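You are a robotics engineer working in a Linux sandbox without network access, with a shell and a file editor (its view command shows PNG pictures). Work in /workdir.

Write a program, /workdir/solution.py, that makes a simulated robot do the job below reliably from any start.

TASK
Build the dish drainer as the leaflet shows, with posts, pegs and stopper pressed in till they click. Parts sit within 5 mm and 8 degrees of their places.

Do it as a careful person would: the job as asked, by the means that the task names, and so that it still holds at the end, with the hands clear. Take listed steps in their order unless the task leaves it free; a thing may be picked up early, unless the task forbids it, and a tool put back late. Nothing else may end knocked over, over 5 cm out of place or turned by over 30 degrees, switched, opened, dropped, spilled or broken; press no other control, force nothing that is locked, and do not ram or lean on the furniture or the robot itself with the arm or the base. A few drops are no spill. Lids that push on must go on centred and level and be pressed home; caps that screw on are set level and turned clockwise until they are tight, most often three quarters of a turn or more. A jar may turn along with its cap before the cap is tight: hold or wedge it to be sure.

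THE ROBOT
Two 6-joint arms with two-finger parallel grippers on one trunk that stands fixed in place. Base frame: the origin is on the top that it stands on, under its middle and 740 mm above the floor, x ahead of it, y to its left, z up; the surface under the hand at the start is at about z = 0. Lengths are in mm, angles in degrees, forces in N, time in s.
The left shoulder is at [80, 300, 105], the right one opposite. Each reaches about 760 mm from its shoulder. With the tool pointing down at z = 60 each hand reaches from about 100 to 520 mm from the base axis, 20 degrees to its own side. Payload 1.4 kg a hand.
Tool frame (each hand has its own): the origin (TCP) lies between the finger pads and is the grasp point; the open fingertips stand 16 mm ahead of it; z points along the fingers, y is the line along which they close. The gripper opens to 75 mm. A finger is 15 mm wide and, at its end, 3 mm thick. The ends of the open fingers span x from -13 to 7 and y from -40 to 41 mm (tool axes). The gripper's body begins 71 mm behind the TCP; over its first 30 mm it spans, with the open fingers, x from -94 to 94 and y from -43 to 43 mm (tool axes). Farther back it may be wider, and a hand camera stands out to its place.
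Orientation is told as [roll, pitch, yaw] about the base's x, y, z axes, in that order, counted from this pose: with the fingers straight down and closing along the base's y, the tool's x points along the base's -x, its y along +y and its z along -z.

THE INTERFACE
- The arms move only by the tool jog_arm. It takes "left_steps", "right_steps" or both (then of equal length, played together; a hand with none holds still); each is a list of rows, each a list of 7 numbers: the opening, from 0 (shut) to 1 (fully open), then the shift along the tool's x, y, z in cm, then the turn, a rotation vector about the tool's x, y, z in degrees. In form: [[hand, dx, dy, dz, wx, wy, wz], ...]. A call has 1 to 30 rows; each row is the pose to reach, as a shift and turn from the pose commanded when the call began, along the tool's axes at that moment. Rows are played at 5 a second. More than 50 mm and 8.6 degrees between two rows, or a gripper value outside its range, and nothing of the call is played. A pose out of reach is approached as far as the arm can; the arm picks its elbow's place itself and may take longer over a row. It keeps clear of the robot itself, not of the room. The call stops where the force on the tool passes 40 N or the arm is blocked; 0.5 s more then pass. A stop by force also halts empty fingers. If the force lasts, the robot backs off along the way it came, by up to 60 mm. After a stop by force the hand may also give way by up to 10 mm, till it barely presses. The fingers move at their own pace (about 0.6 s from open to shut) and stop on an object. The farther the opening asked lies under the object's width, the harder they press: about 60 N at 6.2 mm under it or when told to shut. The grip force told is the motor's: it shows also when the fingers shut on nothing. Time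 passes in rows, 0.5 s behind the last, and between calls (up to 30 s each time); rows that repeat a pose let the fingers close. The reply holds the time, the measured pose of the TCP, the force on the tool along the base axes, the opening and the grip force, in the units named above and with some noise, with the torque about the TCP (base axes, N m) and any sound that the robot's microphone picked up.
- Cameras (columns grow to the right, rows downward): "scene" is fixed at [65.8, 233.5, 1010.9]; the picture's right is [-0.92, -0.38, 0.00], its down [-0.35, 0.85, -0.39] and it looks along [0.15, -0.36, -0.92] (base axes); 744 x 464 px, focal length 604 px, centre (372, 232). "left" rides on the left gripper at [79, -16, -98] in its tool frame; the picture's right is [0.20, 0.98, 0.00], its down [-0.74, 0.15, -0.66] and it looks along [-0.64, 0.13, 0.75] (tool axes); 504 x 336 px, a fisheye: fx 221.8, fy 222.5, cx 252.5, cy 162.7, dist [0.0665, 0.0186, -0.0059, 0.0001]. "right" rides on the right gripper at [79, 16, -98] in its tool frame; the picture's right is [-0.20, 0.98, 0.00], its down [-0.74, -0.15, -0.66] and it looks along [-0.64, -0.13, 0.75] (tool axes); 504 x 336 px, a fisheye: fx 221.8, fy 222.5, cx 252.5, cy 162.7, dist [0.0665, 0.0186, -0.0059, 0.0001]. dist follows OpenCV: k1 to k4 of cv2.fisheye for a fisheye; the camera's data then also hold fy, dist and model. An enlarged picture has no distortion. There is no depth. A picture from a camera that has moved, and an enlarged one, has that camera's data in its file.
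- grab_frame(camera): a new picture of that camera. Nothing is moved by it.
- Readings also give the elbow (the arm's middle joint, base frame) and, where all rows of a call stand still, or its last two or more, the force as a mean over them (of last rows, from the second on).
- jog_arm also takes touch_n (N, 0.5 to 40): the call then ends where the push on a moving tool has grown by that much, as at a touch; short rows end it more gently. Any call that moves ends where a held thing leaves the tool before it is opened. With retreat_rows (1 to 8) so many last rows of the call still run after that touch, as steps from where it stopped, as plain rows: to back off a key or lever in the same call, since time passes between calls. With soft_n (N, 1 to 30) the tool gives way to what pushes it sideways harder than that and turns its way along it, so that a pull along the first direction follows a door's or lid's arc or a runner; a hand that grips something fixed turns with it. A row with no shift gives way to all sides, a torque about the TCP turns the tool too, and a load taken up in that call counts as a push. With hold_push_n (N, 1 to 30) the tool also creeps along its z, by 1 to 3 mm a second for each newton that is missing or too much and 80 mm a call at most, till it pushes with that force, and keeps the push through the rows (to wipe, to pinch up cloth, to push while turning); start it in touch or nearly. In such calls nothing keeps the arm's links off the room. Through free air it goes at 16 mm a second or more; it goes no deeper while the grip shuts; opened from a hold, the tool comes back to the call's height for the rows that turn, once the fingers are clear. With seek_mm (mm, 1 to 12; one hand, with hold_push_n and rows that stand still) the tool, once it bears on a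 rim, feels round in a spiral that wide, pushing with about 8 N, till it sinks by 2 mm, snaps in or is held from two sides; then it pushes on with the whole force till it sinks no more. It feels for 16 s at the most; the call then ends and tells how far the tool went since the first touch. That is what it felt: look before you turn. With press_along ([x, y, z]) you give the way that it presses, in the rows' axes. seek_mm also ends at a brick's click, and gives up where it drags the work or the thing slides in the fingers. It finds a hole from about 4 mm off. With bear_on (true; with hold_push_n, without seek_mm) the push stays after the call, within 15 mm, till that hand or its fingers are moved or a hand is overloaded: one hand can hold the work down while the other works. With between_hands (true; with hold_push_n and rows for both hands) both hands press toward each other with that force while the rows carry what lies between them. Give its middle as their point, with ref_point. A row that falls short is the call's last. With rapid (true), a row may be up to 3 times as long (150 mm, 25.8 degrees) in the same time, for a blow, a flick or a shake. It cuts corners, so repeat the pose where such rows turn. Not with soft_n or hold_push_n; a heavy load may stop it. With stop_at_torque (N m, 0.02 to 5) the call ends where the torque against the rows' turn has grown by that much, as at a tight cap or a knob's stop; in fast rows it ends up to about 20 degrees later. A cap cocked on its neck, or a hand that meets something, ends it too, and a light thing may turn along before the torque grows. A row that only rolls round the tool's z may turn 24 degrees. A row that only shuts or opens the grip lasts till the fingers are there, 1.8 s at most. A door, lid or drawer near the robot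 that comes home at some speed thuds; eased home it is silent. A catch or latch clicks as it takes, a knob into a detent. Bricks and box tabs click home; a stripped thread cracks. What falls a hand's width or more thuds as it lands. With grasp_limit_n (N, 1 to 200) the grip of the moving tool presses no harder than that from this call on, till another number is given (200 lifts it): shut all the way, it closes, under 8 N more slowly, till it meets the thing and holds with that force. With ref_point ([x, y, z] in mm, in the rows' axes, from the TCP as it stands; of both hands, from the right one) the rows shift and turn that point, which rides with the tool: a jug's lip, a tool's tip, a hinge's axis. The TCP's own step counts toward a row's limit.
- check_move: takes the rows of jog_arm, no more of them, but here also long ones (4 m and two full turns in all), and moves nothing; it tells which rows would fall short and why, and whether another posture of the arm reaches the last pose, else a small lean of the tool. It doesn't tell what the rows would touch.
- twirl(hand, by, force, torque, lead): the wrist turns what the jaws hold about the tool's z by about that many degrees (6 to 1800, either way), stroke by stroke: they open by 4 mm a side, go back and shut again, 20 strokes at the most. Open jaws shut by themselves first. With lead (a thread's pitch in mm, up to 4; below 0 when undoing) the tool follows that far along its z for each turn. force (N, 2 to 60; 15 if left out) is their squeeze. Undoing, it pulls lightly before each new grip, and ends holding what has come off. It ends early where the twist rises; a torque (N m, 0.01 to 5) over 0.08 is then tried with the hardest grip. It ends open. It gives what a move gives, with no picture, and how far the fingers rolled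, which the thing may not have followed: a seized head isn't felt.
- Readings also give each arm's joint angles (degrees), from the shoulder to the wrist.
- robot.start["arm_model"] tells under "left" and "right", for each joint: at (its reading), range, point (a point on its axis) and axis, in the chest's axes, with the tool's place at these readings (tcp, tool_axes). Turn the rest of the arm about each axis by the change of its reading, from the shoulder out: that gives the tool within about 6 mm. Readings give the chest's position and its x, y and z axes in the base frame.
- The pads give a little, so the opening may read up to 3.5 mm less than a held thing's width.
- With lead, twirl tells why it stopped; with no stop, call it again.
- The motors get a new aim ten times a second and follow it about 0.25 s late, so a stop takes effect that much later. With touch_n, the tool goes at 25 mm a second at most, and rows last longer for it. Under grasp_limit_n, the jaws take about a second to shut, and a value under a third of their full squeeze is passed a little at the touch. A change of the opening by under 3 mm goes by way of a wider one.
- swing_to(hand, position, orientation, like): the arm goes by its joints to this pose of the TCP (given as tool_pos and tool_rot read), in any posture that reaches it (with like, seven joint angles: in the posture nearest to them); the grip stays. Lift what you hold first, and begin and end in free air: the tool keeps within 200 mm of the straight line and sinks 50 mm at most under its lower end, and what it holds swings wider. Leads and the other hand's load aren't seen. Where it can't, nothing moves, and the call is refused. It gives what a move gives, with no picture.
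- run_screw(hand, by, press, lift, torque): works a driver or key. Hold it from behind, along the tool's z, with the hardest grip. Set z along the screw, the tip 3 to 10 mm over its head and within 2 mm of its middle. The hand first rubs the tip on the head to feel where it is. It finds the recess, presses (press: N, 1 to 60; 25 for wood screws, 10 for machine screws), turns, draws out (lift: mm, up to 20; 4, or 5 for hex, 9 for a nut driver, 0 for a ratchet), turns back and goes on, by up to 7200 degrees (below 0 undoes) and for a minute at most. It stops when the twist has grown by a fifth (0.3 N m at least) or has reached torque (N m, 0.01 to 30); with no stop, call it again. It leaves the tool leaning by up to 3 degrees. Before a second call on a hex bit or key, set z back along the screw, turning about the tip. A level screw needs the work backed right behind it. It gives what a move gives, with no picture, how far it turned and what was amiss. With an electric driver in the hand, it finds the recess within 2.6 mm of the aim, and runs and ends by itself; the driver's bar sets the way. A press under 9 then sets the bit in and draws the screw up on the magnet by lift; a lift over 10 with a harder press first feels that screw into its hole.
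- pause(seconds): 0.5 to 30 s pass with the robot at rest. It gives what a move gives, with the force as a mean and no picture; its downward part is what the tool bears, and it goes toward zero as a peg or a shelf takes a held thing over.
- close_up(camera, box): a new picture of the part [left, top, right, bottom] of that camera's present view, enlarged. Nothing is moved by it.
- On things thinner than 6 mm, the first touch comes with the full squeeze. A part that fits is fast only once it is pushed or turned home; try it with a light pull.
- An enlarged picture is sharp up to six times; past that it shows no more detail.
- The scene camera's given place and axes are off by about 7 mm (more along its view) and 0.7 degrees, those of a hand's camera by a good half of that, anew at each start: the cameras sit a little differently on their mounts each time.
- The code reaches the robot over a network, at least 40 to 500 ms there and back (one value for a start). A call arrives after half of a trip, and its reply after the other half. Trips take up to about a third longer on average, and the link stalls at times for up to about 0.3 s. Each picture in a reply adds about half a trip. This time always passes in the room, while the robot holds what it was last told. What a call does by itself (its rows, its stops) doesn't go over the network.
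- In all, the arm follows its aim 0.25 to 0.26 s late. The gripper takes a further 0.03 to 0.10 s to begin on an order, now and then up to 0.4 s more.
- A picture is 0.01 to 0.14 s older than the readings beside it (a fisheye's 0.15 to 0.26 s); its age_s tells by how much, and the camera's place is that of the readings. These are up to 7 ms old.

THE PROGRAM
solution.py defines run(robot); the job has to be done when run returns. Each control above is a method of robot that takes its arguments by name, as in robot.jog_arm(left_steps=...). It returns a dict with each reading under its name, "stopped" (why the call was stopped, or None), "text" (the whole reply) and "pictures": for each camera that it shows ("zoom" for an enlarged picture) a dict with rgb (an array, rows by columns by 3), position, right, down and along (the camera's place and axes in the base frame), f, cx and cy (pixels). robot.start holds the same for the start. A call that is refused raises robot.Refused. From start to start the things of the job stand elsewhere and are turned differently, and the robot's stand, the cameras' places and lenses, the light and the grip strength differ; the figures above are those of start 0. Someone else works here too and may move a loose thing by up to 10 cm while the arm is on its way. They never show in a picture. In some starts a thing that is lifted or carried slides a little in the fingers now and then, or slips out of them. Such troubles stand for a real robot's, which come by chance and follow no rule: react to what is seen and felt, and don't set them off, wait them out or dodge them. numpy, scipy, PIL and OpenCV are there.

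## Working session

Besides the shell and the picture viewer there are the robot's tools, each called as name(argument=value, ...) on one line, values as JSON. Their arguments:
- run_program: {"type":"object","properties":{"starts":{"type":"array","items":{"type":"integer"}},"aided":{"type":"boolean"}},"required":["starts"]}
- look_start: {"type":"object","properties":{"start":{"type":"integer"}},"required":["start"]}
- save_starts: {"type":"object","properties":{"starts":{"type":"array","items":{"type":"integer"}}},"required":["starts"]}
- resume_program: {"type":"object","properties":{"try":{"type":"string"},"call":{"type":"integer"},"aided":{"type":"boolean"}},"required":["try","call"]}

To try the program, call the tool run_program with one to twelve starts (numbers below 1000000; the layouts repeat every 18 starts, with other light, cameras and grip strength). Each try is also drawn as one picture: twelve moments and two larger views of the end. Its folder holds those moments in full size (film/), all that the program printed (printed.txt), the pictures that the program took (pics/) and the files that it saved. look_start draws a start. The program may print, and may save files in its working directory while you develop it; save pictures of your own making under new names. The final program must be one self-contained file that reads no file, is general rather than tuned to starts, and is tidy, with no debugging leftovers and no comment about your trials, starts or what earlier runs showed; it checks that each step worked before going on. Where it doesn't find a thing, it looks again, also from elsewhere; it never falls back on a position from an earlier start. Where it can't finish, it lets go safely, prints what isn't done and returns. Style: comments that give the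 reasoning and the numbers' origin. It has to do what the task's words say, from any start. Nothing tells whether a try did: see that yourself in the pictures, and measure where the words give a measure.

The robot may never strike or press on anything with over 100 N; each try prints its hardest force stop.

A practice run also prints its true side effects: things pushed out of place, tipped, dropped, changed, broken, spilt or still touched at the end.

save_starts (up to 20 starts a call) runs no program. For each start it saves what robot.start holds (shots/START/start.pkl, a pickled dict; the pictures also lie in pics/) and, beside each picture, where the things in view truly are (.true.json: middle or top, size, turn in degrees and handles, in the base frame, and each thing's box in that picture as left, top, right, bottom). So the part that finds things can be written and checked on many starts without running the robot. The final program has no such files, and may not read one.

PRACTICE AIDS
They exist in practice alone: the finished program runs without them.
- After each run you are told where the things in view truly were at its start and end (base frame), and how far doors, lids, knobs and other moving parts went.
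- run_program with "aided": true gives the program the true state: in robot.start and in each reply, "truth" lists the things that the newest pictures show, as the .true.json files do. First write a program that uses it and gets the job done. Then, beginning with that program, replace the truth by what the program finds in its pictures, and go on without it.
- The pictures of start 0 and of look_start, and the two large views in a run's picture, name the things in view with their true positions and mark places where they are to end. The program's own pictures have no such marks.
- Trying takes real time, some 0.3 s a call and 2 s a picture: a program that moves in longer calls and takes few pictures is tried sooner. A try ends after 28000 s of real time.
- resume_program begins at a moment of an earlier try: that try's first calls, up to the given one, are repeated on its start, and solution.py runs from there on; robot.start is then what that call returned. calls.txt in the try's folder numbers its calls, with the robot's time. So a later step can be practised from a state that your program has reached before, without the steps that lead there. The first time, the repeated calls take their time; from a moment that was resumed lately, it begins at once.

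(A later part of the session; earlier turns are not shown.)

run_program(starts=[37,38,42,26,27,29,31,32,33,34,35,39])

```text
start 37: the program ran to its end; ended at 1374 s after 596 calls; force stops 0; side effects: none; picture: runs/024_start37/film.png
truly, at the start (base frame, mm): drip tray middle [419.0, -106.0, 11.0], turned -90.0 degrees; plate hoop middle [270.0, -339.0, 47.0], turned -2.0 degrees; plate hoop middle [306.0, -340.0, 47.0], turned -2.0 degrees; plate hoop middle [342.0, -341.0, 47.0], turned -2.0 degrees; plate hoop middle [378.0, -343.0, 47.0], turned -2.0 degrees; plate hoop middle [414.0, -344.0, 47.0], turned -2.0 degrees; plate hoop middle [450.0, -346.0, 47.0], turned -2.0 degrees; cutlery cup middle [147.0, -405.0, 40.0], turned 76.0 degrees; cutlery cup middle [575.0, -408.0, 40.0], turned 144.0 degrees; long rail middle [205.0, -93.0, 7.0], turned -95.0 degrees; short rail middle [396.0, 87.0, 7.0], turned 0.0 degrees; long rail middle [109.0, -84.0, 7.0], turned 85.0 degrees; short rail middle [338.0, 142.0, 7.0], turned 2.0 degrees; corner post middle [278.0, 190.0, 50.0], turned 90.0 degrees; corner post middle [322.0, 190.0, 50.0], turned 90.0 degrees; corner post middle [366.0, 190.0, 50.0], turned 90.0 degrees
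truly, at the end (base frame, mm): drip tray middle [428.0, -105.0, 11.0], turned -88.0 degrees; plate hoop middle [429.0, -122.0, 47.0], turned 92.0 degrees; plate hoop middle [428.0, -95.0, 47.0], turned 92.0 degrees; plate hoop middle [428.0, -68.0, 47.0], turned 92.0 degrees; plate hoop middle [426.0, -41.0, 47.0], turned 92.0 degrees; plate hoop middle [426.0, -14.0, 47.0], turned 92.0 degrees; plate hoop middle [424.0, 13.0, 47.0], turned 92.0 degrees; cutlery cup middle [466.0, -207.0, 45.0], turned -88.0 degrees; cutlery cup middle [398.0, -210.0, 45.0], turned -89.0 degrees; long rail middle [512.0, -102.0, 68.0], turned -88.0 degrees; short rail middle [433.0, -248.0, 82.0], turned 2.0 degrees; long rail middle [345.0, -107.0, 68.0], turned 92.0 degrees; short rail middle [424.0, 38.0, 82.0], turned 2.0 degrees; corner post middle [516.0, -245.0, 50.0], turned 23.0 degrees; corner post middle [350.0, -251.0, 50.0], turned 19.0 degrees; corner post middle [507.0, 41.0, 50.0], turned 77.0 degrees
cup: not where it was: cup
long rail: something holds the right arm back
long rail: stopped in row 6 (right hand): the arm was blocked (upper arm on something outside); the commanded pose is now the measured one
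long rail: stopped in row 3 (right hand): the arm was blocked (upper arm on something outside); the commanded pose is now the measured one
long rail: stopped in row 3 (right hand): the arm was blocked (upper arm on something outside); the commanded pose is now the measured one
long rail: stopped in row 3 (right hand): the arm was blocked (forearm on something outside); the commanded pose is now the measured one
long rail: stopped in row 3 (right hand): the arm was blocked (forearm on something outside); the commanded pose is now the measured one
long rail: stopped in row 3 (right hand): the arm was blocked (forearm on something outside); the commanded pose is now the measured one
long rail: no room to set in the long rail
long rail: no room to set in the long rail
short rail: the short rail slipped out of the fingers
The dish drainer is built.

start 38: the program ran to its end; ended at 1040 s after 467 calls; force stops 0; side effects: none; picture: runs/024_start38/film.png
truly, at the start (base frame, mm): drip tray middle [411.0, -210.0, 11.0], turned -90.0 degrees; plate hoop middle [346.0, -503.0, 47.0], turned 3.0 degrees; plate hoop middle [382.0, -501.0, 47.0], turned 3.0 degrees; plate hoop middle [418.0, -500.0, 47.0], turned 3.0 degrees; plate hoop middle [454.0, -498.0, 47.0], turned 3.0 degrees; plate hoop middle [490.0, -496.0, 47.0], turned 3.0 degrees; plate hoop middle [526.0, -495.0, 47.0], turned 3.0 degrees; cutlery cup middle [248.0, -504.0, 40.0], turned -86.0 degrees; cutlery cup middle [142.0, -475.0, 40.0], turned -129.0 degrees; long rail middle [189.0, -218.0, 7.0], turned -95.0 degrees; short rail middle [308.0, -9.0, 7.0], turned -175.0 degrees; long rail middle [256.0, -258.0, 7.0], turned -84.0 degrees; short rail middle [408.0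, 54.0, 7.0], turned -8.0 degrees; corner post middle [296.0, 122.0, 50.0], turned 87.0 degrees; corner post middle [340.0, 120.0, 50.0], turned 87.0 degrees; corner post middle [384.0, 118.0, 50.0], turned 87.0 degrees
truly, at the end (base frame, mm): drip tray middle [423.0, -209.0, 11.0], turned -89.0 degrees; plate hoop middle [424.0, -227.0, 47.0], turned 91.0 degrees; plate hoop middle [423.0, -199.0, 47.0], turned 91.0 degrees; plate hoop middle [423.0, -172.0, 47.0], turned 91.0 degrees; plate hoop middle [422.0, -146.0, 47.0], turned 91.0 degrees; plate hoop middle [421.0, -119.0, 47.0], turned 91.0 degrees; plate hoop middle [421.0, -92.0, 47.0], turned 91.0 degrees; cutlery cup middle [390.0, -314.0, 45.0], turned -89.0 degrees; cutlery cup middle [459.0, -311.0, 45.0], turned -89.0 degrees; long rail middle [506.0, -207.0, 68.0], turned 91.0 degrees; short rail middle [426.0, -352.0, 82.0], turned -179.0 degrees; long rail middle [340.0, -211.0, 68.0], turned -89.0 degrees; short rail middle [420.0, -66.0, 82.0], turned 1.0 degrees; corner post middle [509.0, -351.0, 50.0], turned -6.0 degrees; corner post middle [343.0, -354.0, 50.0], turned 0.0 degrees; corner post middle [503.0, -65.0, 50.0], turned 59.0 degrees
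The dish drainer is built.

start 42: the program ran to its end; ended at 965 s after 473 calls; force stops 0; side effects: none; picture: runs/024_start42/film.png
truly, at the start (base frame, mm): drip tray middle [401.0, -317.0, 11.0], turned -88.0 degrees; plate hoop middle [313.0, -579.0, 47.0], turned -14.0 degrees; plate hoop middle [348.0, -587.0, 47.0], turned -14.0 degrees; plate hoop middle [383.0, -596.0, 47.0], turned -14.0 degrees; plate hoop middle [418.0, -604.0, 47.0], turned -14.0 degrees; plate hoop middle [453.0, -613.0, 47.0], turned -14.0 degrees; plate hoop middle [488.0, -621.0, 47.0], turned -14.0 degrees; cutlery cup middle [161.0, -370.0, 40.0], turned -81.0 degrees; cutlery cup middle [196.0, -590.0, 40.0], turned 85.0 degrees; long rail middle [219.0, -327.0, 7.0], turned -90.0 degrees; short rail middle [384.0, -119.0, 7.0], turned 5.0 degrees; long rail middle [257.0, -328.0, 7.0], turned -92.0 degrees; short rail middle [325.0, -64.0, 7.0], turned -1.0 degrees; corner post middle [210.0, -4.0, 50.0], turned 98.0 degrees; corner post middle [253.0, 3.0, 50.0], turned 98.0 degrees; corner post middle [297.0, 9.0, 50.0], turned 98.0 degrees
truly, at the end (base frame, mm): drip tray middle [401.0, -316.0, 11.0], turned -88.0 degrees; plate hoop middle [398.0, -198.0, 47.0], turned 92.0 degrees; plate hoop middle [399.0, -225.0, 47.0], turned 92.0 degrees; plate hoop middle [399.0, -253.0, 47.0], turned 91.0 degrees; plate hoop middle [399.0, -279.0, 47.0], turned 91.0 degrees; plate hoop middle [401.0, -306.0, 47.0], turned 92.0 degrees; plate hoop middle [401.0, -333.0, 47.0], turned 92.0 degrees; cutlery cup middle [369.0, -421.0, 45.0], turned -88.0 degrees; cutlery cup middle [437.0, -418.0, 45.0], turned 92.0 degrees; long rail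 middle [484.0, -314.0, 68.0], turned -88.0 degrees; short rail middle [396.0, -173.0, 82.0], turned 2.0 degrees; long rail middle [318.0, -318.0, 68.0], turned 91.0 degrees; short rail middle [405.0, -459.0, 82.0], turned 2.0 degrees; corner post middle [488.0, -457.0, 50.0], turned 56.0 degrees; corner post middle [322.0, -462.0, 50.0], turned 48.0 degrees; corner post middle [480.0, -171.0, 50.0], turned 93.0 degrees
short rail: the short rail slipped out of the fingers
short rail: the short rail slipped out of the fingers
The dish drainer is built.

start 26: the program ran to its end; ended at 1030 s after 480 calls; force stops 0; side effects: none; picture: runs/024_start26/film.png
truly, at the start (base frame, mm): drip tray middle [412.0, -67.0, 11.0], turned -92.0 degrees; plate hoop middle [248.0, -361.0, 47.0], turned 17.0 degrees; plate hoop middle [282.0, -351.0, 47.0], turned 17.0 degrees; plate hoop middle [317.0, -341.0, 47.0], turned 17.0 degrees; plate hoop middle [351.0, -330.0, 47.0], turned 17.0 degrees; plate hoop middle [386.0, -320.0, 47.0], turned 17.0 degrees; plate hoop middle [420.0, -310.0, 47.0], turned 17.0 degrees; cutlery cup middle [156.0, -355.0, 40.0], turned 15.0 degrees; cutlery cup middle [79.0, -136.0, 40.0], turned -133.0 degrees; long rail middle [188.0, -18.0, 7.0], turned -96.0 degrees; short rail middle [422.0, 131.0, 7.0], turned -5.0 degrees; long rail middle [271.0, -37.0, 7.0], turned -91.0 degrees; short rail middle [323.0, 198.0, 7.0], turned -4.0 degrees; corner post middle [374.0, 278.0, 50.0], turned 84.0 degrees; corner post middle [418.0, 273.0, 50.0], turned 84.0 degrees; corner post middle [461.0, 269.0, 50.0], turned 84.0 degrees
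truly, at the end (base frame, mm): drip tray middle [414.0, -66.0, 11.0], turned -92.0 degrees; plate hoop middle [414.0, -84.0, 47.0], turned 88.0 degrees; plate hoop middle [414.0, -57.0, 47.0], turned 88.0 degrees; plate hoop middle [416.0, -30.0, 47.0], turned 88.0 degrees; plate hoop middle [416.0, -3.0, 47.0], turned 88.0 degrees; plate hoop middle [417.0, 24.0, 47.0], turned 88.0 degrees; plate hoop middle [418.0, 51.0, 47.0], turned 88.0 degrees; cutlery cup middle [376.0, -169.0, 45.0], turned 88.0 degrees; cutlery cup middle [444.0, -171.0, 45.0], turned 88.0 degrees; long rail middle [497.0, -70.0, 68.0], turned -92.0 degrees; short rail middle [410.0, -209.0, 82.0], turned -2.0 degrees; long rail middle [331.0, -64.0, 68.0], turned -92.0 degrees; short rail middle [418.0, 77.0, 82.0], turned -1.0 degrees; corner post middle [493.0, -212.0, 50.0], turned 27.0 degrees; corner post middle [327.0, -207.0, 50.0], turned -31.0 degrees; corner post middle [502.0, 74.0, 50.0], turned 66.0 degrees
stopper: out of reach
stopper: no room to set in the stopper
The dish drainer is built.

start 27: the program ran to its end; ended at 1183 s after 528 calls; force stops 0; side effects: none; picture: runs/024_start27/film.png
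truly, at the start (base frame, mm): drip tray middle [410.0, -209.0, 11.0], turned -87.0 degrees; plate hoop middle [276.0, -496.0, 47.0], turned 11.0 degrees; plate hoop middle [311.0, -490.0, 47.0], turned 11.0 degrees; plate hoop middle [347.0, -483.0, 47.0], turned 11.0 degrees; plate hoop middle [382.0, -476.0, 47.0], turned 11.0 degrees; plate hoop middle [418.0, -470.0, 47.0], turned 11.0 degrees; plate hoop middle [453.0, -463.0, 47.0], turned 11.0 degrees; cutlery cup middle [169.0, -406.0, 40.0], turned 24.0 degrees; cutlery cup middle [169.0, -512.0, 40.0], turned -59.0 degrees; long rail middle [206.0, -155.0, 7.0], turned -95.0 degrees; short rail middle [396.0, -13.0, 7.0], turned 0.0 degrees; long rail middle [256.0, -101.0, 7.0], turned 91.0 degrees; short rail middle [396.0, 34.0, 7.0], turned 0.0 degrees; corner post middle [262.0, 88.0, 50.0], turned 90.0 degrees; corner post middle [306.0, 88.0, 50.0], turned 90.0 degrees; corner post middle [350.0, 87.0, 50.0], turned 90.0 degrees
truly, at the end (base frame, mm): drip tray middle [411.0, -209.0, 11.0], turned -87.0 degrees; plate hoop middle [413.0, -227.0, 47.0], turned 93.0 degrees; plate hoop middle [411.0, -199.0, 47.0], turned 93.0 degrees; plate hoop middle [409.0, -172.0, 47.0], turned 93.0 degrees; plate hoop middle [407.0, -145.0, 47.0], turned 93.0 degrees; plate hoop middle [406.0, -119.0, 47.0], turned 93.0 degrees; plate hoop middle [405.0, -92.0, 47.0], turned 93.0 degrees; cutlery cup middle [451.0, -311.0, 45.0], turned -87.0 degrees; cutlery cup middle [383.0, -314.0, 45.0], turned -87.0 degrees; long rail middle [206.0, -155.0, 7.0], turned -95.0 degrees; short rail middle [396.0, -13.0, 7.0], turned 0.0 degrees; long rail middle [256.0, -101.0, 7.0], turned 91.0 degrees; short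 rail middle [396.0, 34.0, 7.0], turned 0.0 degrees; corner post middle [490.0, -331.0, 20.0], turned 124.0 degrees; corner post middle [502.0, -347.0, 50.0], turned 11.0 degrees; corner post middle [336.0, -357.0, 50.0], turned 64.0 degrees
post: the post slipped out of the fingers
post: not found: post
post: no way to take the post
post: no way to take the post
post: no way to take the post
post: no way to take the post
post: no way to take the post
post: no way to take the post
post: no way to take the post
cup: something holds the right arm back
cup: something holds the right arm back
post: not found: post
post: no way to take the post
post: no way to take the post
post: no way to take the post
post: no way to take the post
post: no way to take the post
post: no way to take the post
Not mounted: post, long rail, long rail, short rail, short rail

start 29: the program ran to its end; ended at 831 s after 435 calls; force stops 0; side effects: none; picture: runs/024_start29/film.png
truly, at the start (base frame, mm): drip tray middle [423.0, -304.0, 11.0], turned -91.0 degrees; plate hoop middle [314.0, -546.0, 47.0], turned -1.0 degrees; plate hoop middle [350.0, -546.0, 47.0], turned -1.0 degrees; plate hoop middle [386.0, -547.0, 47.0], turned -1.0 degrees; plate hoop middle [422.0, -547.0, 47.0], turned -1.0 degrees; plate hoop middle [458.0, -548.0, 47.0], turned -1.0 degrees; plate hoop middle [494.0, -548.0, 47.0], turned -1.0 degrees; cutlery cup middle [219.0, -621.0, 40.0], turned 11.0 degrees; cutlery cup middle [101.0, -459.0, 40.0], turned 169.0 degrees; long rail middle [212.0, -336.0, 7.0], turned -94.0 degrees; short rail middle [406.0, -105.0, 7.0], turned -3.0 degrees; long rail middle [264.0, -291.0, 7.0], turned -91.0 degrees; short rail middle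 [461.0, -57.0, 7.0], turned 0.0 degrees; corner post middle [197.0, 21.0, 50.0], turned 88.0 degrees; corner post middle [241.0, 20.0, 50.0], turned 88.0 degrees; corner post middle [285.0, 18.0, 50.0], turned 88.0 degrees
truly, at the end (base frame, mm): drip tray middle [423.0, -304.0, 11.0], turned -91.0 degrees; plate hoop middle [423.0, -320.0, 47.0], turned 89.0 degrees; plate hoop middle [423.0, -294.0, 47.0], turned 88.0 degrees; plate hoop middle [424.0, -267.0, 47.0], turned 89.0 degrees; plate hoop middle [424.0, -240.0, 47.0], turned 89.0 degrees; plate hoop middle [425.0, -213.0, 47.0], turned 89.0 degrees; plate hoop middle [426.0, -186.0, 47.0], turned 89.0 degrees; cutlery cup middle [388.0, -406.0, 45.0], turned 89.0 degrees; cutlery cup middle [455.0, -408.0, 45.0], turned 89.0 degrees; long rail middle [506.0, -305.0, 68.0], turned -91.0 degrees; short rail middle [426.0, -160.0, 82.0], turned -1.0 degrees; long rail middle [340.0, -302.0, 68.0], turned -91.0 degrees; short rail middle [421.0, -447.0, 82.0], turned -1.0 degrees; corner post middle [503.0, -448.0, 50.0], turned 59.0 degrees; corner post middle [337.0, -445.0, 50.0], turned 44.0 degrees; corner post middle [509.0, -162.0, 50.0], turned 14.0 degrees
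The dish drainer is built.

start 31: the program ran to its end; ended at 1001 s after 425 calls; force stops 0; side effects: none; picture: runs/024_start31/film.png
truly, at the start (base frame, mm): drip tray middle [385.0, -305.0, 11.0], turned -84.0 degrees; plate hoop middle [316.0, -556.0, 47.0], turned 3.0 degrees; plate hoop middle [351.0, -554.0, 47.0], turned 3.0 degrees; plate hoop middle [387.0, -553.0, 47.0], turned 3.0 degrees; plate hoop middle [423.0, -551.0, 47.0], turned 3.0 degrees; plate hoop middle [459.0, -549.0, 47.0], turned 3.0 degrees; plate hoop middle [495.0, -548.0, 47.0], turned 3.0 degrees; cutlery cup middle [229.0, -651.0, 40.0], turned -49.0 degrees; cutlery cup middle [374.0, -653.0, 40.0], turned 92.0 degrees; long rail middle [215.0, -447.0, 7.0], turned -92.0 degrees; short rail middle [425.0, -104.0, 7.0], turned -4.0 degrees; long rail middle [104.0, -517.0, 7.0], turned 70.0 degrees; short rail middle [350.0, -51.0, 7.0], turned -2.0 degrees; corner post middle [219.0, 15.0, 50.0], turned 86.0 degrees; corner post middle [263.0, 12.0, 50.0], turned 86.0 degrees; corner post middle [306.0, 9.0, 50.0], turned 86.0 degrees
truly, at the end (base frame, mm): drip tray middle [385.0, -304.0, 11.0], turned -84.0 degrees; plate hoop middle [387.0, -322.0, 47.0], turned 96.0 degrees; plate hoop middle [385.0, -295.0, 47.0], turned 96.0 degrees; plate hoop middle [382.0, -268.0, 47.0], turned 96.0 degrees; plate hoop middle [379.0, -241.0, 47.0], turned 96.0 degrees; plate hoop middle [376.0, -214.0, 47.0], turned 96.0 degrees; plate hoop middle [372.0, -188.0, 47.0], turned 96.0 degrees; cutlery cup middle [363.0, -412.0, 45.0], turned 96.0 degrees; cutlery cup middle [430.0, -404.0, 45.0], turned 96.0 degrees; long rail middle [468.0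, -296.0, 68.0], turned 96.0 degrees; short rail middle [401.0, -447.0, 82.0], turned 6.0 degrees; long rail middle [302.0, -314.0, 68.0], turned 96.0 degrees; short rail middle [370.0, -162.0, 82.0], turned 7.0 degrees; corner post middle [318.0, -456.0, 50.0], turned 45.0 degrees; corner post middle [452.0, -153.0, 50.0], turned 97.0 degrees; corner post middle [287.0, -171.0, 50.0], turned 119.0 degrees
The dish drainer is built.

start 32: the program ran to its end; ended at 1003 s after 526 calls; force stops 0; side effects: none; picture: runs/024_start32/film.png
truly, at the start (base frame, mm): drip tray middle [410.0, -50.0, 11.0], turned -91.0 degrees; plate hoop middle [332.0, -341.0, 47.0], turned -2.0 degrees; plate hoop middle [368.0, -342.0, 47.0], turned -2.0 degrees; plate hoop middle [404.0, -344.0, 47.0], turned -2.0 degrees; plate hoop middle [440.0, -345.0, 47.0], turned -2.0 degrees; plate hoop middle [476.0, -347.0, 47.0], turned -2.0 degrees; plate hoop middle [512.0, -348.0, 47.0], turned -2.0 degrees; cutlery cup middle [240.0, -395.0, 40.0], turned -68.0 degrees; cutlery cup middle [44.0, -156.0, 40.0], turned -39.0 degrees; long rail middle [215.0, -47.0, 7.0], turned 92.0 degrees; short rail middle [403.0, 144.0, 7.0], turned 3.0 degrees; long rail middle [276.0, -21.0, 7.0], turned -90.0 degrees; short rail middle [396.0, 188.0, 7.0], turned -3.0 degrees; corner post middle [209.0, 239.0, 50.0], turned 91.0 degrees; corner post middle [253.0, 240.0, 50.0], turned 91.0 degrees; corner post middle [297.0, 240.0, 50.0], turned 91.0 degrees
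truly, at the end (base frame, mm): drip tray middle [410.0, -50.0, 11.0], turned -91.0 degrees; plate hoop middle [410.0, -64.0, 47.0], turned 89.0 degrees; plate hoop middle [410.0, -40.0, 47.0], turned 89.0 degrees; plate hoop middle [411.0, -13.0, 47.0], turned 89.0 degrees; plate hoop middle [411.0, 14.0, 47.0], turned 89.0 degrees; plate hoop middle [411.0, 41.0, 47.0], turned 90.0 degrees; plate hoop middle [412.0, 68.0, 47.0], turned 89.0 degrees; cutlery cup middle [442.0, -154.0, 45.0], turned 89.0 degrees; cutlery cup middle [374.0, -153.0, 45.0], turned -89.0 degrees; long rail middle [494.0, -52.0, 68.0], turned 89.0 degrees; short rail middle [408.0, -193.0, 82.0], turned -1.0 degrees; long rail middle [328.0, -48.0, 68.0], turned -91.0 degrees; short rail middle [412.0, 94.0, 82.0], turned -1.0 degrees; corner post middle [326.0, -191.0, 50.0], turned 15.0 degrees; corner post middle [491.0, -194.0, 50.0], turned 14.0 degrees; corner post middle [495.0, 92.0, 50.0], turned 82.0 degrees
cup: the cup does not go in
long rail: no room to set in the long rail
The dish drainer is built.

start 33: the program ran to its end; ended at 963 s after 449 calls; force stops 0; side effects: none; picture: runs/024_start33/film.png
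truly, at the start (base frame, mm): drip tray middle [405.0, -304.0, 11.0], turned -88.0 degrees; plate hoop middle [310.0, -614.0, 47.0], turned 8.0 degrees; plate hoop middle [346.0, -609.0, 47.0], turned 8.0 degrees; plate hoop middle [382.0, -604.0, 47.0], turned 8.0 degrees; plate hoop middle [417.0, -599.0, 47.0], turned 8.0 degrees; plate hoop middle [453.0, -594.0, 47.0], turned 8.0 degrees; plate hoop middle [489.0, -589.0, 47.0], turned 8.0 degrees; cutlery cup middle [242.0, -557.0, 40.0], turned -3.0 degrees; cutlery cup middle [104.0, -528.0, 40.0], turned 157.0 degrees; long rail middle [171.0, -322.0, 7.0], turned -87.0 degrees; short rail middle [402.0, -105.0, 7.0], turned -2.0 degrees; long rail middle [247.0, -306.0, 7.0], turned -91.0 degrees; short rail middle [162.0, -94.0, 7.0], turned 165.0 degrees; corner post middle [287.0, -11.0, 50.0], turned 90.0 degrees; corner post middle [331.0, -11.0, 50.0], turned 90.0 degrees; corner post middle [375.0, -11.0, 50.0], turned 90.0 degrees
truly, at the end (base frame, mm): drip tray middle [405.0, -305.0, 11.0], turned -88.0 degrees; plate hoop middle [406.0, -322.0, 47.0], turned 92.0 degrees; plate hoop middle [405.0, -295.0, 47.0], turned 92.0 degrees; plate hoop middle [404.0, -268.0, 47.0], turned 92.0 degrees; plate hoop middle [402.0, -241.0, 47.0], turned 92.0 degrees; plate hoop middle [402.0, -213.0, 47.0], turned 92.0 degrees; plate hoop middle [401.0, -187.0, 47.0], turned 92.0 degrees; cutlery cup middle [441.0, -407.0, 45.0], turned -88.0 degrees; cutlery cup middle [375.0, -410.0, 45.0], turned -88.0 degrees; long rail middle [323.0, -308.0, 68.0], turned 92.0 degrees; short rail middle [409.0, -448.0, 82.0], turned 2.0 degrees; long rail middle [488.0, -302.0, 68.0], turned 92.0 degrees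; short rail middle [399.0, -161.0, 82.0], turned -178.0 degrees; corner post middle [493.0, -445.0, 50.0], turned 56.0 degrees; corner post middle [327.0, -450.0, 50.0], turned 62.0 degrees; corner post middle [483.0, -159.0, 50.0], turned 93.0 degrees
long rail: the long rail slipped out of the fingers
long rail: the long rail slipped out of the fingers
The dish drainer is built.

start 34: the program ran to its end; ended at 908 s after 476 calls; force stops 0; side effects: none; picture: runs/024_start34/film.png
truly, at the start (base frame, mm): drip tray middle [412.0, -256.0, 11.0], turned -87.0 degrees; plate hoop middle [307.0, -591.0, 47.0], turned -9.0 degrees; plate hoop middle [342.0, -597.0, 47.0], turned -9.0 degrees; plate hoop middle [378.0, -603.0, 47.0], turned -9.0 degrees; plate hoop middle [413.0, -609.0, 47.0], turned -9.0 degrees; plate hoop middle [449.0, -615.0, 47.0], turned -9.0 degrees; plate hoop middle [484.0, -621.0, 47.0], turned -9.0 degrees; cutlery cup middle [89.0, -445.0, 40.0], turned 64.0 degrees; cutlery cup middle [202.0, -629.0, 40.0], turned 146.0 degrees; long rail middle [199.0, -303.0, 7.0], turned -92.0 degrees; short rail middle [132.0, -161.0, 7.0], turned -96.0 degrees; long rail middle [261.0, -317.0, 7.0], turned -84.0 degrees; short rail middle [396.0, -66.0, 7.0], turned 0.0 degrees; corner post middle [146.0, -22.0, 50.0], turned 91.0 degrees; corner post middle [190.0, -22.0, 50.0], turned 91.0 degrees; corner post middle [234.0, -21.0, 50.0], turned 91.0 degrees
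truly, at the end (base frame, mm): drip tray middle [412.0, -256.0, 11.0], turned -87.0 degrees; plate hoop middle [406.0, -138.0, 47.0], turned 93.0 degrees; plate hoop middle [408.0, -165.0, 47.0], turned 93.0 degrees; plate hoop middle [409.0, -192.0, 47.0], turned 93.0 degrees; plate hoop middle [411.0, -220.0, 47.0], turned 93.0 degrees; plate hoop middle [412.0, -246.0, 47.0], turned 92.0 degrees; plate hoop middle [413.0, -273.0, 47.0], turned 93.0 degrees; cutlery cup middle [450.0, -359.0, 45.0], turned 93.0 degrees; cutlery cup middle [382.0, -361.0, 45.0], turned -88.0 degrees; long rail middle [329.0, -261.0, 68.0], turned -88.0 degrees; short rail middle [417.0, -398.0, 82.0], turned -177.0 degrees; long rail middle [495.0, -253.0, 68.0], turned -87.0 degrees; short rail middle [405.0, -113.0, 82.0], turned 2.0 degrees; corner post middle [501.0, -395.0, 50.0], turned -12.0 degrees; corner post middle [335.0, -403.0, 50.0], turned -50.0 degrees; corner post middle [488.0, -110.0, 50.0], turned 94.0 degrees
short rail: the short rail does not go in
The dish drainer is built.

start 35: the program ran to its end; ended at 895 s after 441 calls; force stops 0; side effects: none; picture: runs/024_start35/film.png
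truly, at the start (base frame, mm): drip tray middle [364.0, -259.0, 11.0], turned -90.0 degrees; plate hoop middle [236.0, -557.0, 47.0], turned 2.0 degrees; plate hoop middle [272.0, -556.0, 47.0], turned 2.0 degrees; plate hoop middle [307.0, -555.0, 47.0], turned 2.0 degrees; plate hoop middle [343.0, -554.0, 47.0], turned 2.0 degrees; plate hoop middle [379.0, -553.0, 47.0], turned 2.0 degrees; plate hoop middle [415.0, -552.0, 47.0], turned 2.0 degrees; cutlery cup middle [144.0, -433.0, 40.0], turned -10.0 degrees; cutlery cup middle [96.0, -579.0, 40.0], turned 125.0 degrees; long rail middle [168.0, -171.0, 7.0], turned 84.0 degrees; short rail middle [326.0, -54.0, 7.0], turned -2.0 degrees; long rail middle [225.0, -279.0, 7.0], turned -88.0 degrees; short rail middle [350.0, -10.0, 7.0], turned 2.0 degrees; corner post middle [218.0, 56.0, 50.0], turned 90.0 degrees; corner post middle [262.0, 57.0, 50.0], turned 90.0 degrees; corner post middle [306.0, 57.0, 50.0], turned 90.0 degrees
truly, at the end (base frame, mm): drip tray middle [364.0, -259.0, 11.0], turned -91.0 degrees; plate hoop middle [364.0, -276.0, 47.0], turned 90.0 degrees; plate hoop middle [365.0, -249.0, 47.0], turned 90.0 degrees; plate hoop middle [365.0, -223.0, 47.0], turned 90.0 degrees; plate hoop middle [365.0, -196.0, 47.0], turned 89.0 degrees; plate hoop middle [365.0, -169.0, 47.0], turned 89.0 degrees; plate hoop middle [366.0, -142.0, 47.0], turned 90.0 degrees; cutlery cup middle [398.0, -363.0, 45.0], turned -91.0 degrees; cutlery cup middle [331.0, -363.0, 45.0], turned -90.0 degrees; long rail middle [281.0, -258.0, 68.0], turned 89.0 degrees; short rail middle [365.0, -116.0, 82.0], turned -1.0 degrees; long rail middle [447.0, -261.0, 68.0], turned 89.0 degrees; short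 rail middle [364.0, -402.0, 82.0], turned 0.0 degrees; corner post middle [446.0, -403.0, 50.0], turned 60.0 degrees; corner post middle [280.0, -402.0, 50.0], turned 52.0 degrees; corner post middle [449.0, -117.0, 50.0], turned 90.0 degrees
long rail: the long rail slipped out of the fingers
The dish drainer is built.

start 39: the program ran to its end; ended at 982 s after 482 calls; force stops 0; side effects: none; picture: runs/024_start39/film.png
truly, at the start (base frame, mm): drip tray middle [354.0, -351.0, 11.0], turned -86.0 degrees; plate hoop middle [259.0, -601.0, 47.0], turned 3.0 degrees; plate hoop middle [295.0, -599.0, 47.0], turned 3.0 degrees; plate hoop middle [331.0, -597.0, 47.0], turned 3.0 degrees; plate hoop middle [366.0, -595.0, 47.0], turned 3.0 degrees; plate hoop middle [402.0, -594.0, 47.0], turned 3.0 degrees; plate hoop middle [438.0, -592.0, 47.0], turned 3.0 degrees; cutlery cup middle [96.0, -581.0, 40.0], turned 134.0 degrees; cutlery cup middle [315.0, -706.0, 40.0], turned 88.0 degrees; long rail middle [181.0, -360.0, 7.0], turned -89.0 degrees; short rail middle [-14.0, -210.0, 7.0], turned -90.0 degrees; long rail middle [217.0, -360.0, 7.0], turned -90.0 degrees; short rail middle [349.0, -130.0, 7.0], turned -1.0 degrees; corner post middle [231.0, -61.0, 50.0], turned 94.0 degrees; corner post middle [275.0, -58.0, 50.0], turned 94.0 degrees; corner post middle [319.0, -55.0, 50.0], turned 94.0 degrees
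truly, at the end (base frame, mm): drip tray middle [354.0, -351.0, 11.0], turned -86.0 degrees; plate hoop middle [355.0, -368.0, 47.0], turned 94.0 degrees; plate hoop middle [353.0, -341.0, 47.0], turned 94.0 degrees; plate hoop middle [352.0, -314.0, 47.0], turned 94.0 degrees; plate hoop middle [350.0, -287.0, 47.0], turned 94.0 degrees; plate hoop middle [348.0, -260.0, 47.0], turned 94.0 degrees; plate hoop middle [346.0, -233.0, 47.0], turned 95.0 degrees; cutlery cup middle [395.0, -452.0, 45.0], turned 94.0 degrees; cutlery cup middle [327.0, -458.0, 45.0], turned 96.0 degrees; long rail middle [437.0, -345.0, 68.0], turned 94.0 degrees; short rail middle [344.0, -209.0, 82.0], turned -176.0 degrees; long rail middle [271.0, -358.0, 68.0], turned -86.0 degrees; short rail middle [365.0, -494.0, 82.0], turned 4.0 degrees; corner post middle [281.0, -500.0, 50.0], turned 49.0 degrees; corner post middle [426.0, -203.0, 50.0], turned 87.0 degrees; corner post middle [261.0, -215.0, 50.0], turned 109.0 degrees
short rail: the short rail slipped out of the fingers
The dish drainer is built.
```

```bash
cd /workdir
for d in runs/024_start*; do echo "== $d $(tail -1 $d/log.txt | cut -c1-60)"; grep -E "TROUBLE|LOST|STOP|Traceback|park failed|view failed|route blocked|swing refused" $d/log.txt | cut -c1-200; done
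```

```text
== runs/024_start26 [479 1887]   route 1 0 37.5 [40.   37.47] [237.03 264.55] 27
[28 115] TROUBLE out of reach
[35 144] TROUBLE no room to set in the stopper
== runs/024_start27 [527 2122]   route 2 0 39.8 [40. 40.] [249.68 169.62] 250 Fa
[177 685]   STOP heard: thud / stopped in row 28 (right hand): the held thing left the tool; the commanded pose is now the measured one
[178 687] TROUBLE the post slipped out of the fingers
[232 874] TROUBLE not found: post
[288 1145] TROUBLE no way to take the post
[293 1153] TROUBLE no way to take the post
[297 1159] TROUBLE no way to take the post
[300 1163] TROUBLE no way to take the post
[303 1167] TROUBLE no way to take the post
[306 1171] TROUBLE no way to take the post
[309 1175] TROUBLE no way to take the post
[384 1638] TROUBLE something holds the right arm back
[394 1689] TROUBLE something holds the right arm back
[500 2083] TROUBLE not found: post
[504 2088] TROUBLE no way to take the post
[508 2093] TROUBLE no way to take the post
[512 2098] TROUBLE no way to take the post
[516 2103] TROUBLE no way to take the post
[520 2108] TROUBLE no way to take the post
[524 2113] TROUBLE no way to take the post
== runs/024_start29 [434 1713]   route 1 0 40.0 [40. 40.] [229.7  169.62] 230 Fa
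== runs/024_start31 [424 1890]   route 1 0 40.0 [40. 40.] [209.54 169.62] 210 Fa
== runs/024_start32 [525 2003]   route 1 0 40.0 [40. 40.] [255.79 169.62] 256 Fa
[358 1439] TROUBLE the cup does not go in
[388 1569] TROUBLE no room to set in the long rail
== runs/024_start33 [448 1796]   route 1 0 40.0 [40. 40.] [228.03 169.62] 228 Fa
[52 222]   LOST cup
[319 1259]   STOP stopped in row 8 (right hand): the held thing left the tool; the commanded pose is now the measured one
[320 1261] TROUBLE the long rail slipped out of the fingers
[365 1464]   STOP stopped in row 9 (right hand): the held thing left the tool; the commanded pose is now the measured one
[366 1465] TROUBLE the long rail slipped out of the fingers
== runs/024_start34 [475 1921]   route 1 0 40.0 [40. 40.] [219.35 169.62] 219 Fa
[410 1700] TROUBLE the short rail does not go in
== runs/024_start35 [440 1738]   route 1 0 40.0 [40. 40.] [205.64 169.62] 206 Fa
[351 1418]   STOP stopped in row 10 (right hand): the held thing left the tool; the commanded pose is now the measured one
[352 1419] TROUBLE the long rail slipped out of the fingers
== runs/024_start37 [595 2414]   route 3 0 40.0 [40. 40.] [264.22 169.62] 264 Fa
[275 1206] TROUBLE not where it was: cup
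[320 1432]   swing refused
[351 1576] TROUBLE something holds the right arm back
[355 1583]   STOP the right upper arm leant on something, up to 65 N / hardest press of base, trunk or arm so far: 60 N / stops so far: 1 / stopped in row 6 (right hand): the arm was blocked (upper ar
[356 1585] TROUBLE stopped in row 6 (right hand): the arm was blocked (upper arm on something outside); the commanded pose is now the measured one
[359 1588]   STOP the right upper arm leant on something, up to 47 N / hardest press of base, trunk or arm so far: 60 N / stops so far: 2 / stopped in row 3 (right hand): the arm was blocked (upper ar
[361 1591]   STOP the right upper arm leant on something, up to 49 N / hardest press of base, trunk or arm so far: 60 N / stops so far: 3 / stopped in row 3 (right hand): the arm was blocked (upper ar
[362 1593] TROUBLE stopped in row 3 (right hand): the arm was blocked (upper arm on something outside); the commanded pose is now the measured one
[365 1598]   STOP right hand out of reach, approached as far as the arm can: row 3 (row 3: the arm would meet the robot's body; short by 11.0 mm and 0.0 degrees) / the right upper arm leant on somethi
[367 1601]   STOP the right upper arm leant on something, up to 55 N / hardest press of base, trunk or arm so far: 60 N / stops so far: 5 / stopped in row 3 (right hand): the arm was blocked (upper ar
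[368 1602] TROUBLE stopped in row 3 (right hand): the arm was blocked (upper arm on something outside); the commanded pose is now the measured one
[371 1607]   STOP right hand out of reach, approached as far as the arm can: row 2 (row 2: the arm would meet the robot's body; short by 8.0 mm and 0.0 degrees) / the right forearm leant on something,
[373 1610]   STOP the right forearm leant on something, up to 53 N / hardest press of base, trunk or arm so far: 60 N / stops so far: 7 / stopped in row 3 (right hand): the arm was blocked (forearm on
[374 1611] TROUBLE stopped in row 3 (right hand): the arm was blocked (forearm on something outside); the commanded pose is now the measured one
[377 1617]   STOP right hand out of reach, approached as far as the arm can: row 3 (row 3: the arm would meet the robot's body; short by 12.0 mm and 0.0 degrees) / the right forearm leant on something
[379 1620]   STOP the right forearm leant on something, up to 52 N / hardest press of base, trunk or arm so far: 60 N / stops so far: 9 / stopped in row 3 (right hand): the arm was blocked (forearm on
[380 1621] TROUBLE stopped in row 3 (right hand): the arm was blocked (forearm on something outside); the commanded pose is now the measured one
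[383 1624]   STOP the right forearm leant on something, up to 47 N / hardest press of base, trunk or arm so far: 60 N / stops so far: 10 / stopped in row 4 (right hand): the arm was blocked (forearm o
[385 1627]   STOP the right forearm leant on something, up to 52 N / hardest press of base, trunk or arm so far: 60 N / stops so far: 11 / stopped in row 3 (right hand): the arm was blocked (forearm o
[386 1627] TROUBLE stopped in row 3 (right hand): the arm was blocked (forearm on something outside); the commanded pose is now the measured one
[442 1858] TROUBLE no room to set in the long rail
[477 1993] TROUBLE no room to set in the long rail
[528 2183]   STOP hardest press of base, trunk or arm so far: 60 N / stops so far: 11 / stopped in row 8 (right hand): the held thing left the tool; the commanded pose is now the measured one
[529 2184] TROUBLE the short rail slipped out of the fingers
== runs/024_start38 [466 1950]   route 1 0 40.0 [40. 40.] [226.13 169.62] 226 Fa
== runs/024_start39 [481 1904]   route 1 0 40.0 [40. 40.] [225.19 169.62] 225 Fa
[436 1751]   STOP stopped in row 9 (right hand): the held thing left the tool; the commanded pose is now the measured one
[437 1752] TROUBLE the short rail slipped out of the fingers
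== runs/024_start42 [472 1892]   route 3 0 40.0 [40. 40.] [227.23 169.62] 227 Fa
[378 1563]   STOP stopped in row 9 (right hand): the held thing left the tool; the commanded pose is now the measured one
[379 1564] TROUBLE the short rail slipped out of the fingers
[423 1723]   STOP stopped in row 7 (right hand): the held thing left the tool; the commanded pose is now the measured one
[424 1724] TROUBLE the short rail slipped out of the fingers
```

View /workdir/runs/024_start27/film.png

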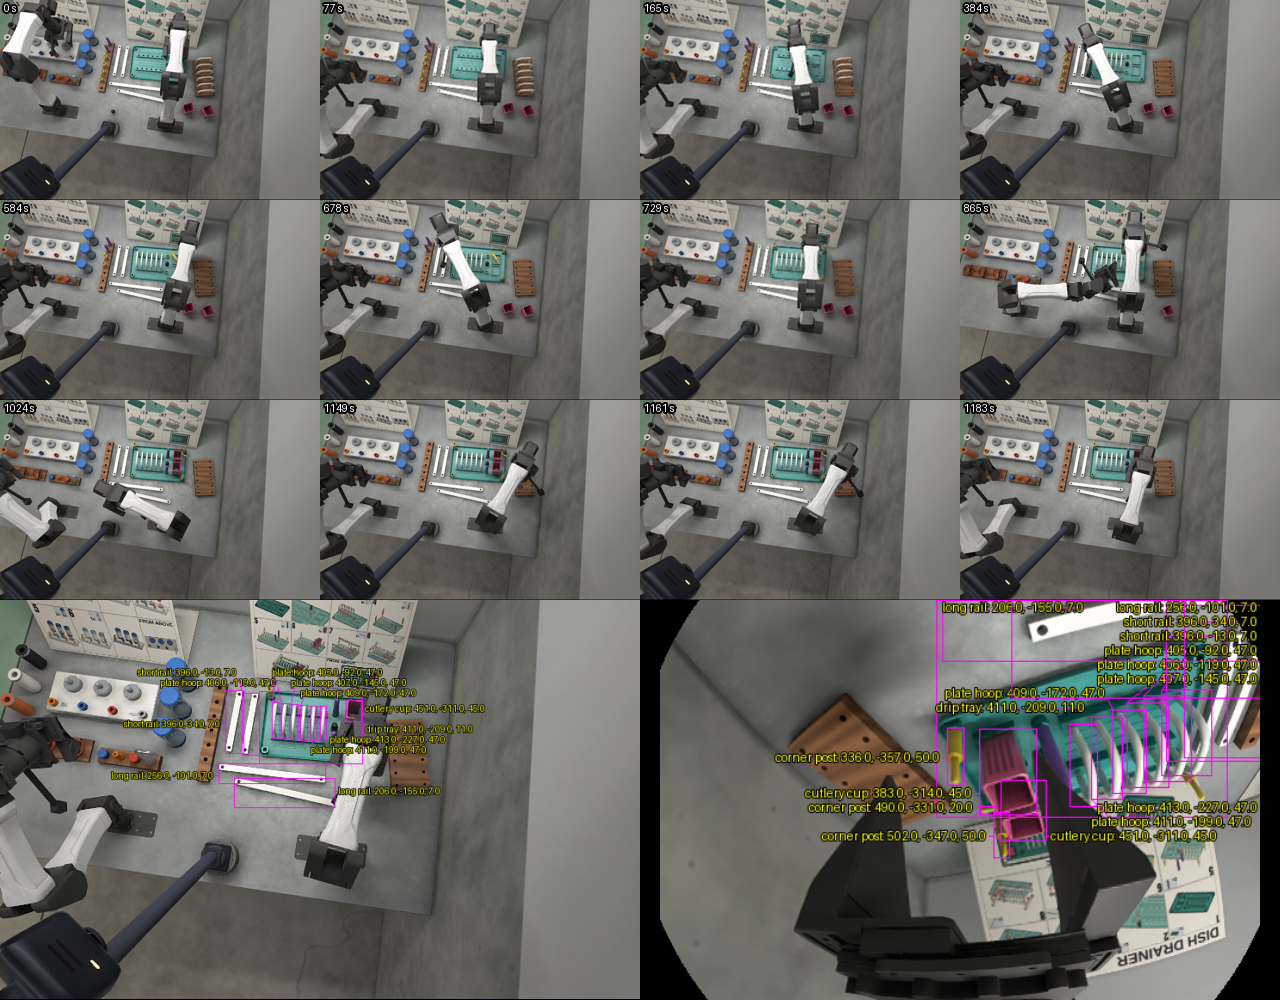

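```bash
cd /workdir && cat tmp/lg.sh; for x in "33 308 324" "33 355 370" "35 340 356" "39 426 441" "42 368 382" "42 412 428" "37 518 532"; do set -- $x; echo "=== $1"; tmp/lg.sh 024_start$1 $2 $3 | cut -c1-250; done
```

```text
#!/bin/bash
# lg.sh RUN|RUN_startK FROM TO [see|all]
f=$(ls -d /workdir/runs/$1* | head -1)/log.txt
awk -v a=${2:-0} -v b=${3:-99999} '{n=substr($1,2)+0; if($1 !~ /^\[/ || (n>=a && n<=b)) print}' $f | if [ -z "$4" ]; then grep -v -e '   lag' -e '  try' -e '  route [0-9]' -e 'text {' -e '  see'; elif [ "$4" = see ]; then grep -v -e '   lag' -e '  try' -e '  route [0-9]'; else cat; fi | cut -c1-230
=== 33
[311 1220] MARK done 14 cup
[312 1227] PLAN long rail right 4.7 [-27.8    0.    20.01] [-0.26  0.   -0.97] [ 234.54 -305.67   -0.1 ] [-0.  0.  1.] 18 
[313 1230]  near 1.1 22.2
[315 1243]  pre [ 0.47 -2.25  0.23  0.06  0.19  0.1 ]
[316 1248]  at [-1.46  1.28 -0.42  0.03 -0.1  -0.11] [-0.9 -0.8  2. ]
[317 1251]  shut 16.8 [-1.02  1.48 -0.31 -0.01 -0.18 -0.26] [1.2 0.  3.6]
[318 1254]  put cost [2.99]
[318 1254]  near 1.3 16.2
[319 1259]   STOP stopped in row 8 (right hand): the held thing left the tool; the commanded pose is now the measured one
[320 1261] TROUBLE the long rail slipped out of the fingers
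[320 1261] MARK trouble
=== 33
[357 1429] MARK done 15 long rail
[358 1434] PLAN long rail right 2.2 [55.6  0.  19. ] [ 0.  0. -1.] [ 158.24 -321.01    0.41] [-0.  0.  1.] 18 
[359 1437]  near 0.9 20.3
[361 1447]  pre [-0.23 -0.38  0.01  0.06  0.24 -0.17]
[362 1451]  at [-0.19 -0.33 -0.73 -0.1   0.08  0.35] [-1.1 -0.2  1.7]
[363 1453]  shut 17.1 [-0.23 -0.01 -1.11 -0.21 -0.01  0.16] [0.  1.8 4. ]
[364 1455]  put cost [0.74]
[364 1455]  near 1.6 16.1
[365 1464]   STOP stopped in row 9 (right hand): the held thing left the tool; the commanded pose is now the measured one
[366 1465] TROUBLE the long rail slipped out of the fingers
[366 1465] MARK trouble
=== 35
[342 1382] MARK done 15 long rail
[343 1388] PLAN long rail right 1.9 [13.9  0.  19. ] [ 0.  0. -1.] [ 165.56 -166.66    0.03] [0. 0. 1.] 18 
[344 1391]  near 1.1 17.2
[347 1407]  pre [-2.68 -0.88 -1.51  0.08 -0.52  0.18]
[348 1410]  at [ 0.35 -0.03  0.27 -0.09  0.28  0.19] [0.2 0.  0.6]
[349 1412]  shut 17.0 [ 0.34 -0.04  0.04 -0.18  0.19  0.22] [ 0.  -0.4  4.1]
[350 1414]  put cost [1.08]
[350 1414]  near 1.1 16.0
[351 1418]   STOP stopped in row 10 (right hand): the held thing left the tool; the commanded pose is now the measured one
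[352 1419] TROUBLE the long rail slipped out of the fingers
[352 1419] MARK trouble
=== 39
[427 1725] MARK done 17 short rail
[428 1729] PLAN short rail right 4.8 [64.64  0.   19.9 ] [ 0.21  0.   -0.98] [  -3.45 -212.27    0.01] [0. 0. 1.] 8 
[429 1730]  near 1.3 5.3
[432 1742]  pre [-2.11 -0.32 -0.23  0.21  0.1   0.36]
[433 1744]  at [ 0.29  0.99  0.29  0.13 -0.28 -0.21] [-0.1 -1.   1.4]
[434 1746]  shut 17.2 [ 0.2   0.77  0.39  0.15 -0.28 -0.09] [-0.5  0.5 -0.2]
[435 1747]  put cost [0.05]
[435 1747]  near 1.5 16.2
[436 1751]   STOP stopped in row 9 (right hand): the held thing left the tool; the commanded pose is now the measured one
[437 1752] TROUBLE the short rail slipped out of the fingers
[437 1752] MARK trouble
=== 42
[370 1529] MARK done 16 long rail
[371 1534] PLAN short rail right 2.0 [-79.    0.   19.9] [ 0.21  0.   -0.98] [334.73 -69.13  -0.07] [ 0. -0.  1.] 18 
[372 1536]  near 1.0 22.5
[374 1547]  pre [-0.12 -0.56  0.31  0.11  0.21 -0.13]
[375 1552]  at [-0.77  1.2  -0.9  -0.22 -0.07  0.04] [-1.3 -0.6  0.3]
[376 1554]  shut 16.9 [-0.96  1.34 -0.93 -0.11 -0.16  0.14] [0.3 2.8 4.2]
[377 1556]  put cost [0.83]
[377 1556]  near 1.3 16.2
[378 1563]   STOP stopped in row 9 (right hand): the held thing left the tool; the commanded pose is now the measured one
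[379 1564] TROUBLE the short rail slipped out of the fingers
[379 1564] MARK trouble
=== 42
[412 1693]  above [[-0.0, 0.3, 6.1], [-0.0, 0.1, 5.2]] 0.75
[412 1693]  half [[-0.0, 0.3, 6.1], [-0.0, 0.1, 5.2]] [-0.8 -1.3  1.9]
[412 1693]  in [[-0.3, -0.0, 6.4], [-0.3, 0.0, 5.8]] [-0.8 -1.3  1.9] True
[415 1701] MARK done 17 short rail
[416 1704] PLAN short rail right 1.4 [-35.91   0.    19.9 ] [ 0.21  0.   -0.98] [ 393.39 -126.11   -0.3 ] [0. 0. 1.] 18 
[417 1706]  near 1.0 16.4
[419 1714]   review right tray 0.53 504
[419 1714]  pre [-0.78 -2.88 -0.14  0.13  0.07  0.55]
[420 1718]  at [-0.23 -0.2   0.15  0.19 -0.15 -0.11] [-1.8 -0.9  0.1]
[421 1719]  shut 17.0 [ 0.21 -0.51 -0.7   0.19 -0.29 -0.  ] [-3.9 -0.9  0. ]
[422 1721]  put cost [1.14]
[422 1721]  near 1.1 16.2
[423 1723]   STOP stopped in row 7 (right hand): the held thing left the tool; the commanded pose is now the measured one
[424 1724] TROUBLE the short rail slipped out of the fingers
[424 1724] MARK trouble
=== 37
[518 2152] MARK done 15 long rail
[519 2155] PLAN short rail right 2.2 [-79.    0.   19.9] [ 0.21  0.   -0.98] [330.22 140.82   0.06] [0. 0. 1.] 16 
[520 2157]  near 1.3 18.3
[524 2170]  pre [-3.78 -2.86 -1.74  0.25  0.27  0.03]
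[525 2175]  at [-0.72 -1.23  0.55 -0.23 -0.4   0.  ] [ 0.3 -0.9  1.1]
[526 2176]  shut 16.9 [-0.58 -0.5  -0.86 -0.19 -0.5   0.09] [1.5 5.6 5.8]
[527 2178]  put cost [0.59]
[527 2178]  near 1.5 16.1
[528 2183]   STOP hardest press of base, trunk or arm so far: 60 N / stops so far: 11 / stopped in row 8 (right hand): the held thing left the tool; the commanded pose is now the measured one
[529 2184] TROUBLE the short rail slipped out of the fingers
[529 2184] MARK trouble
```

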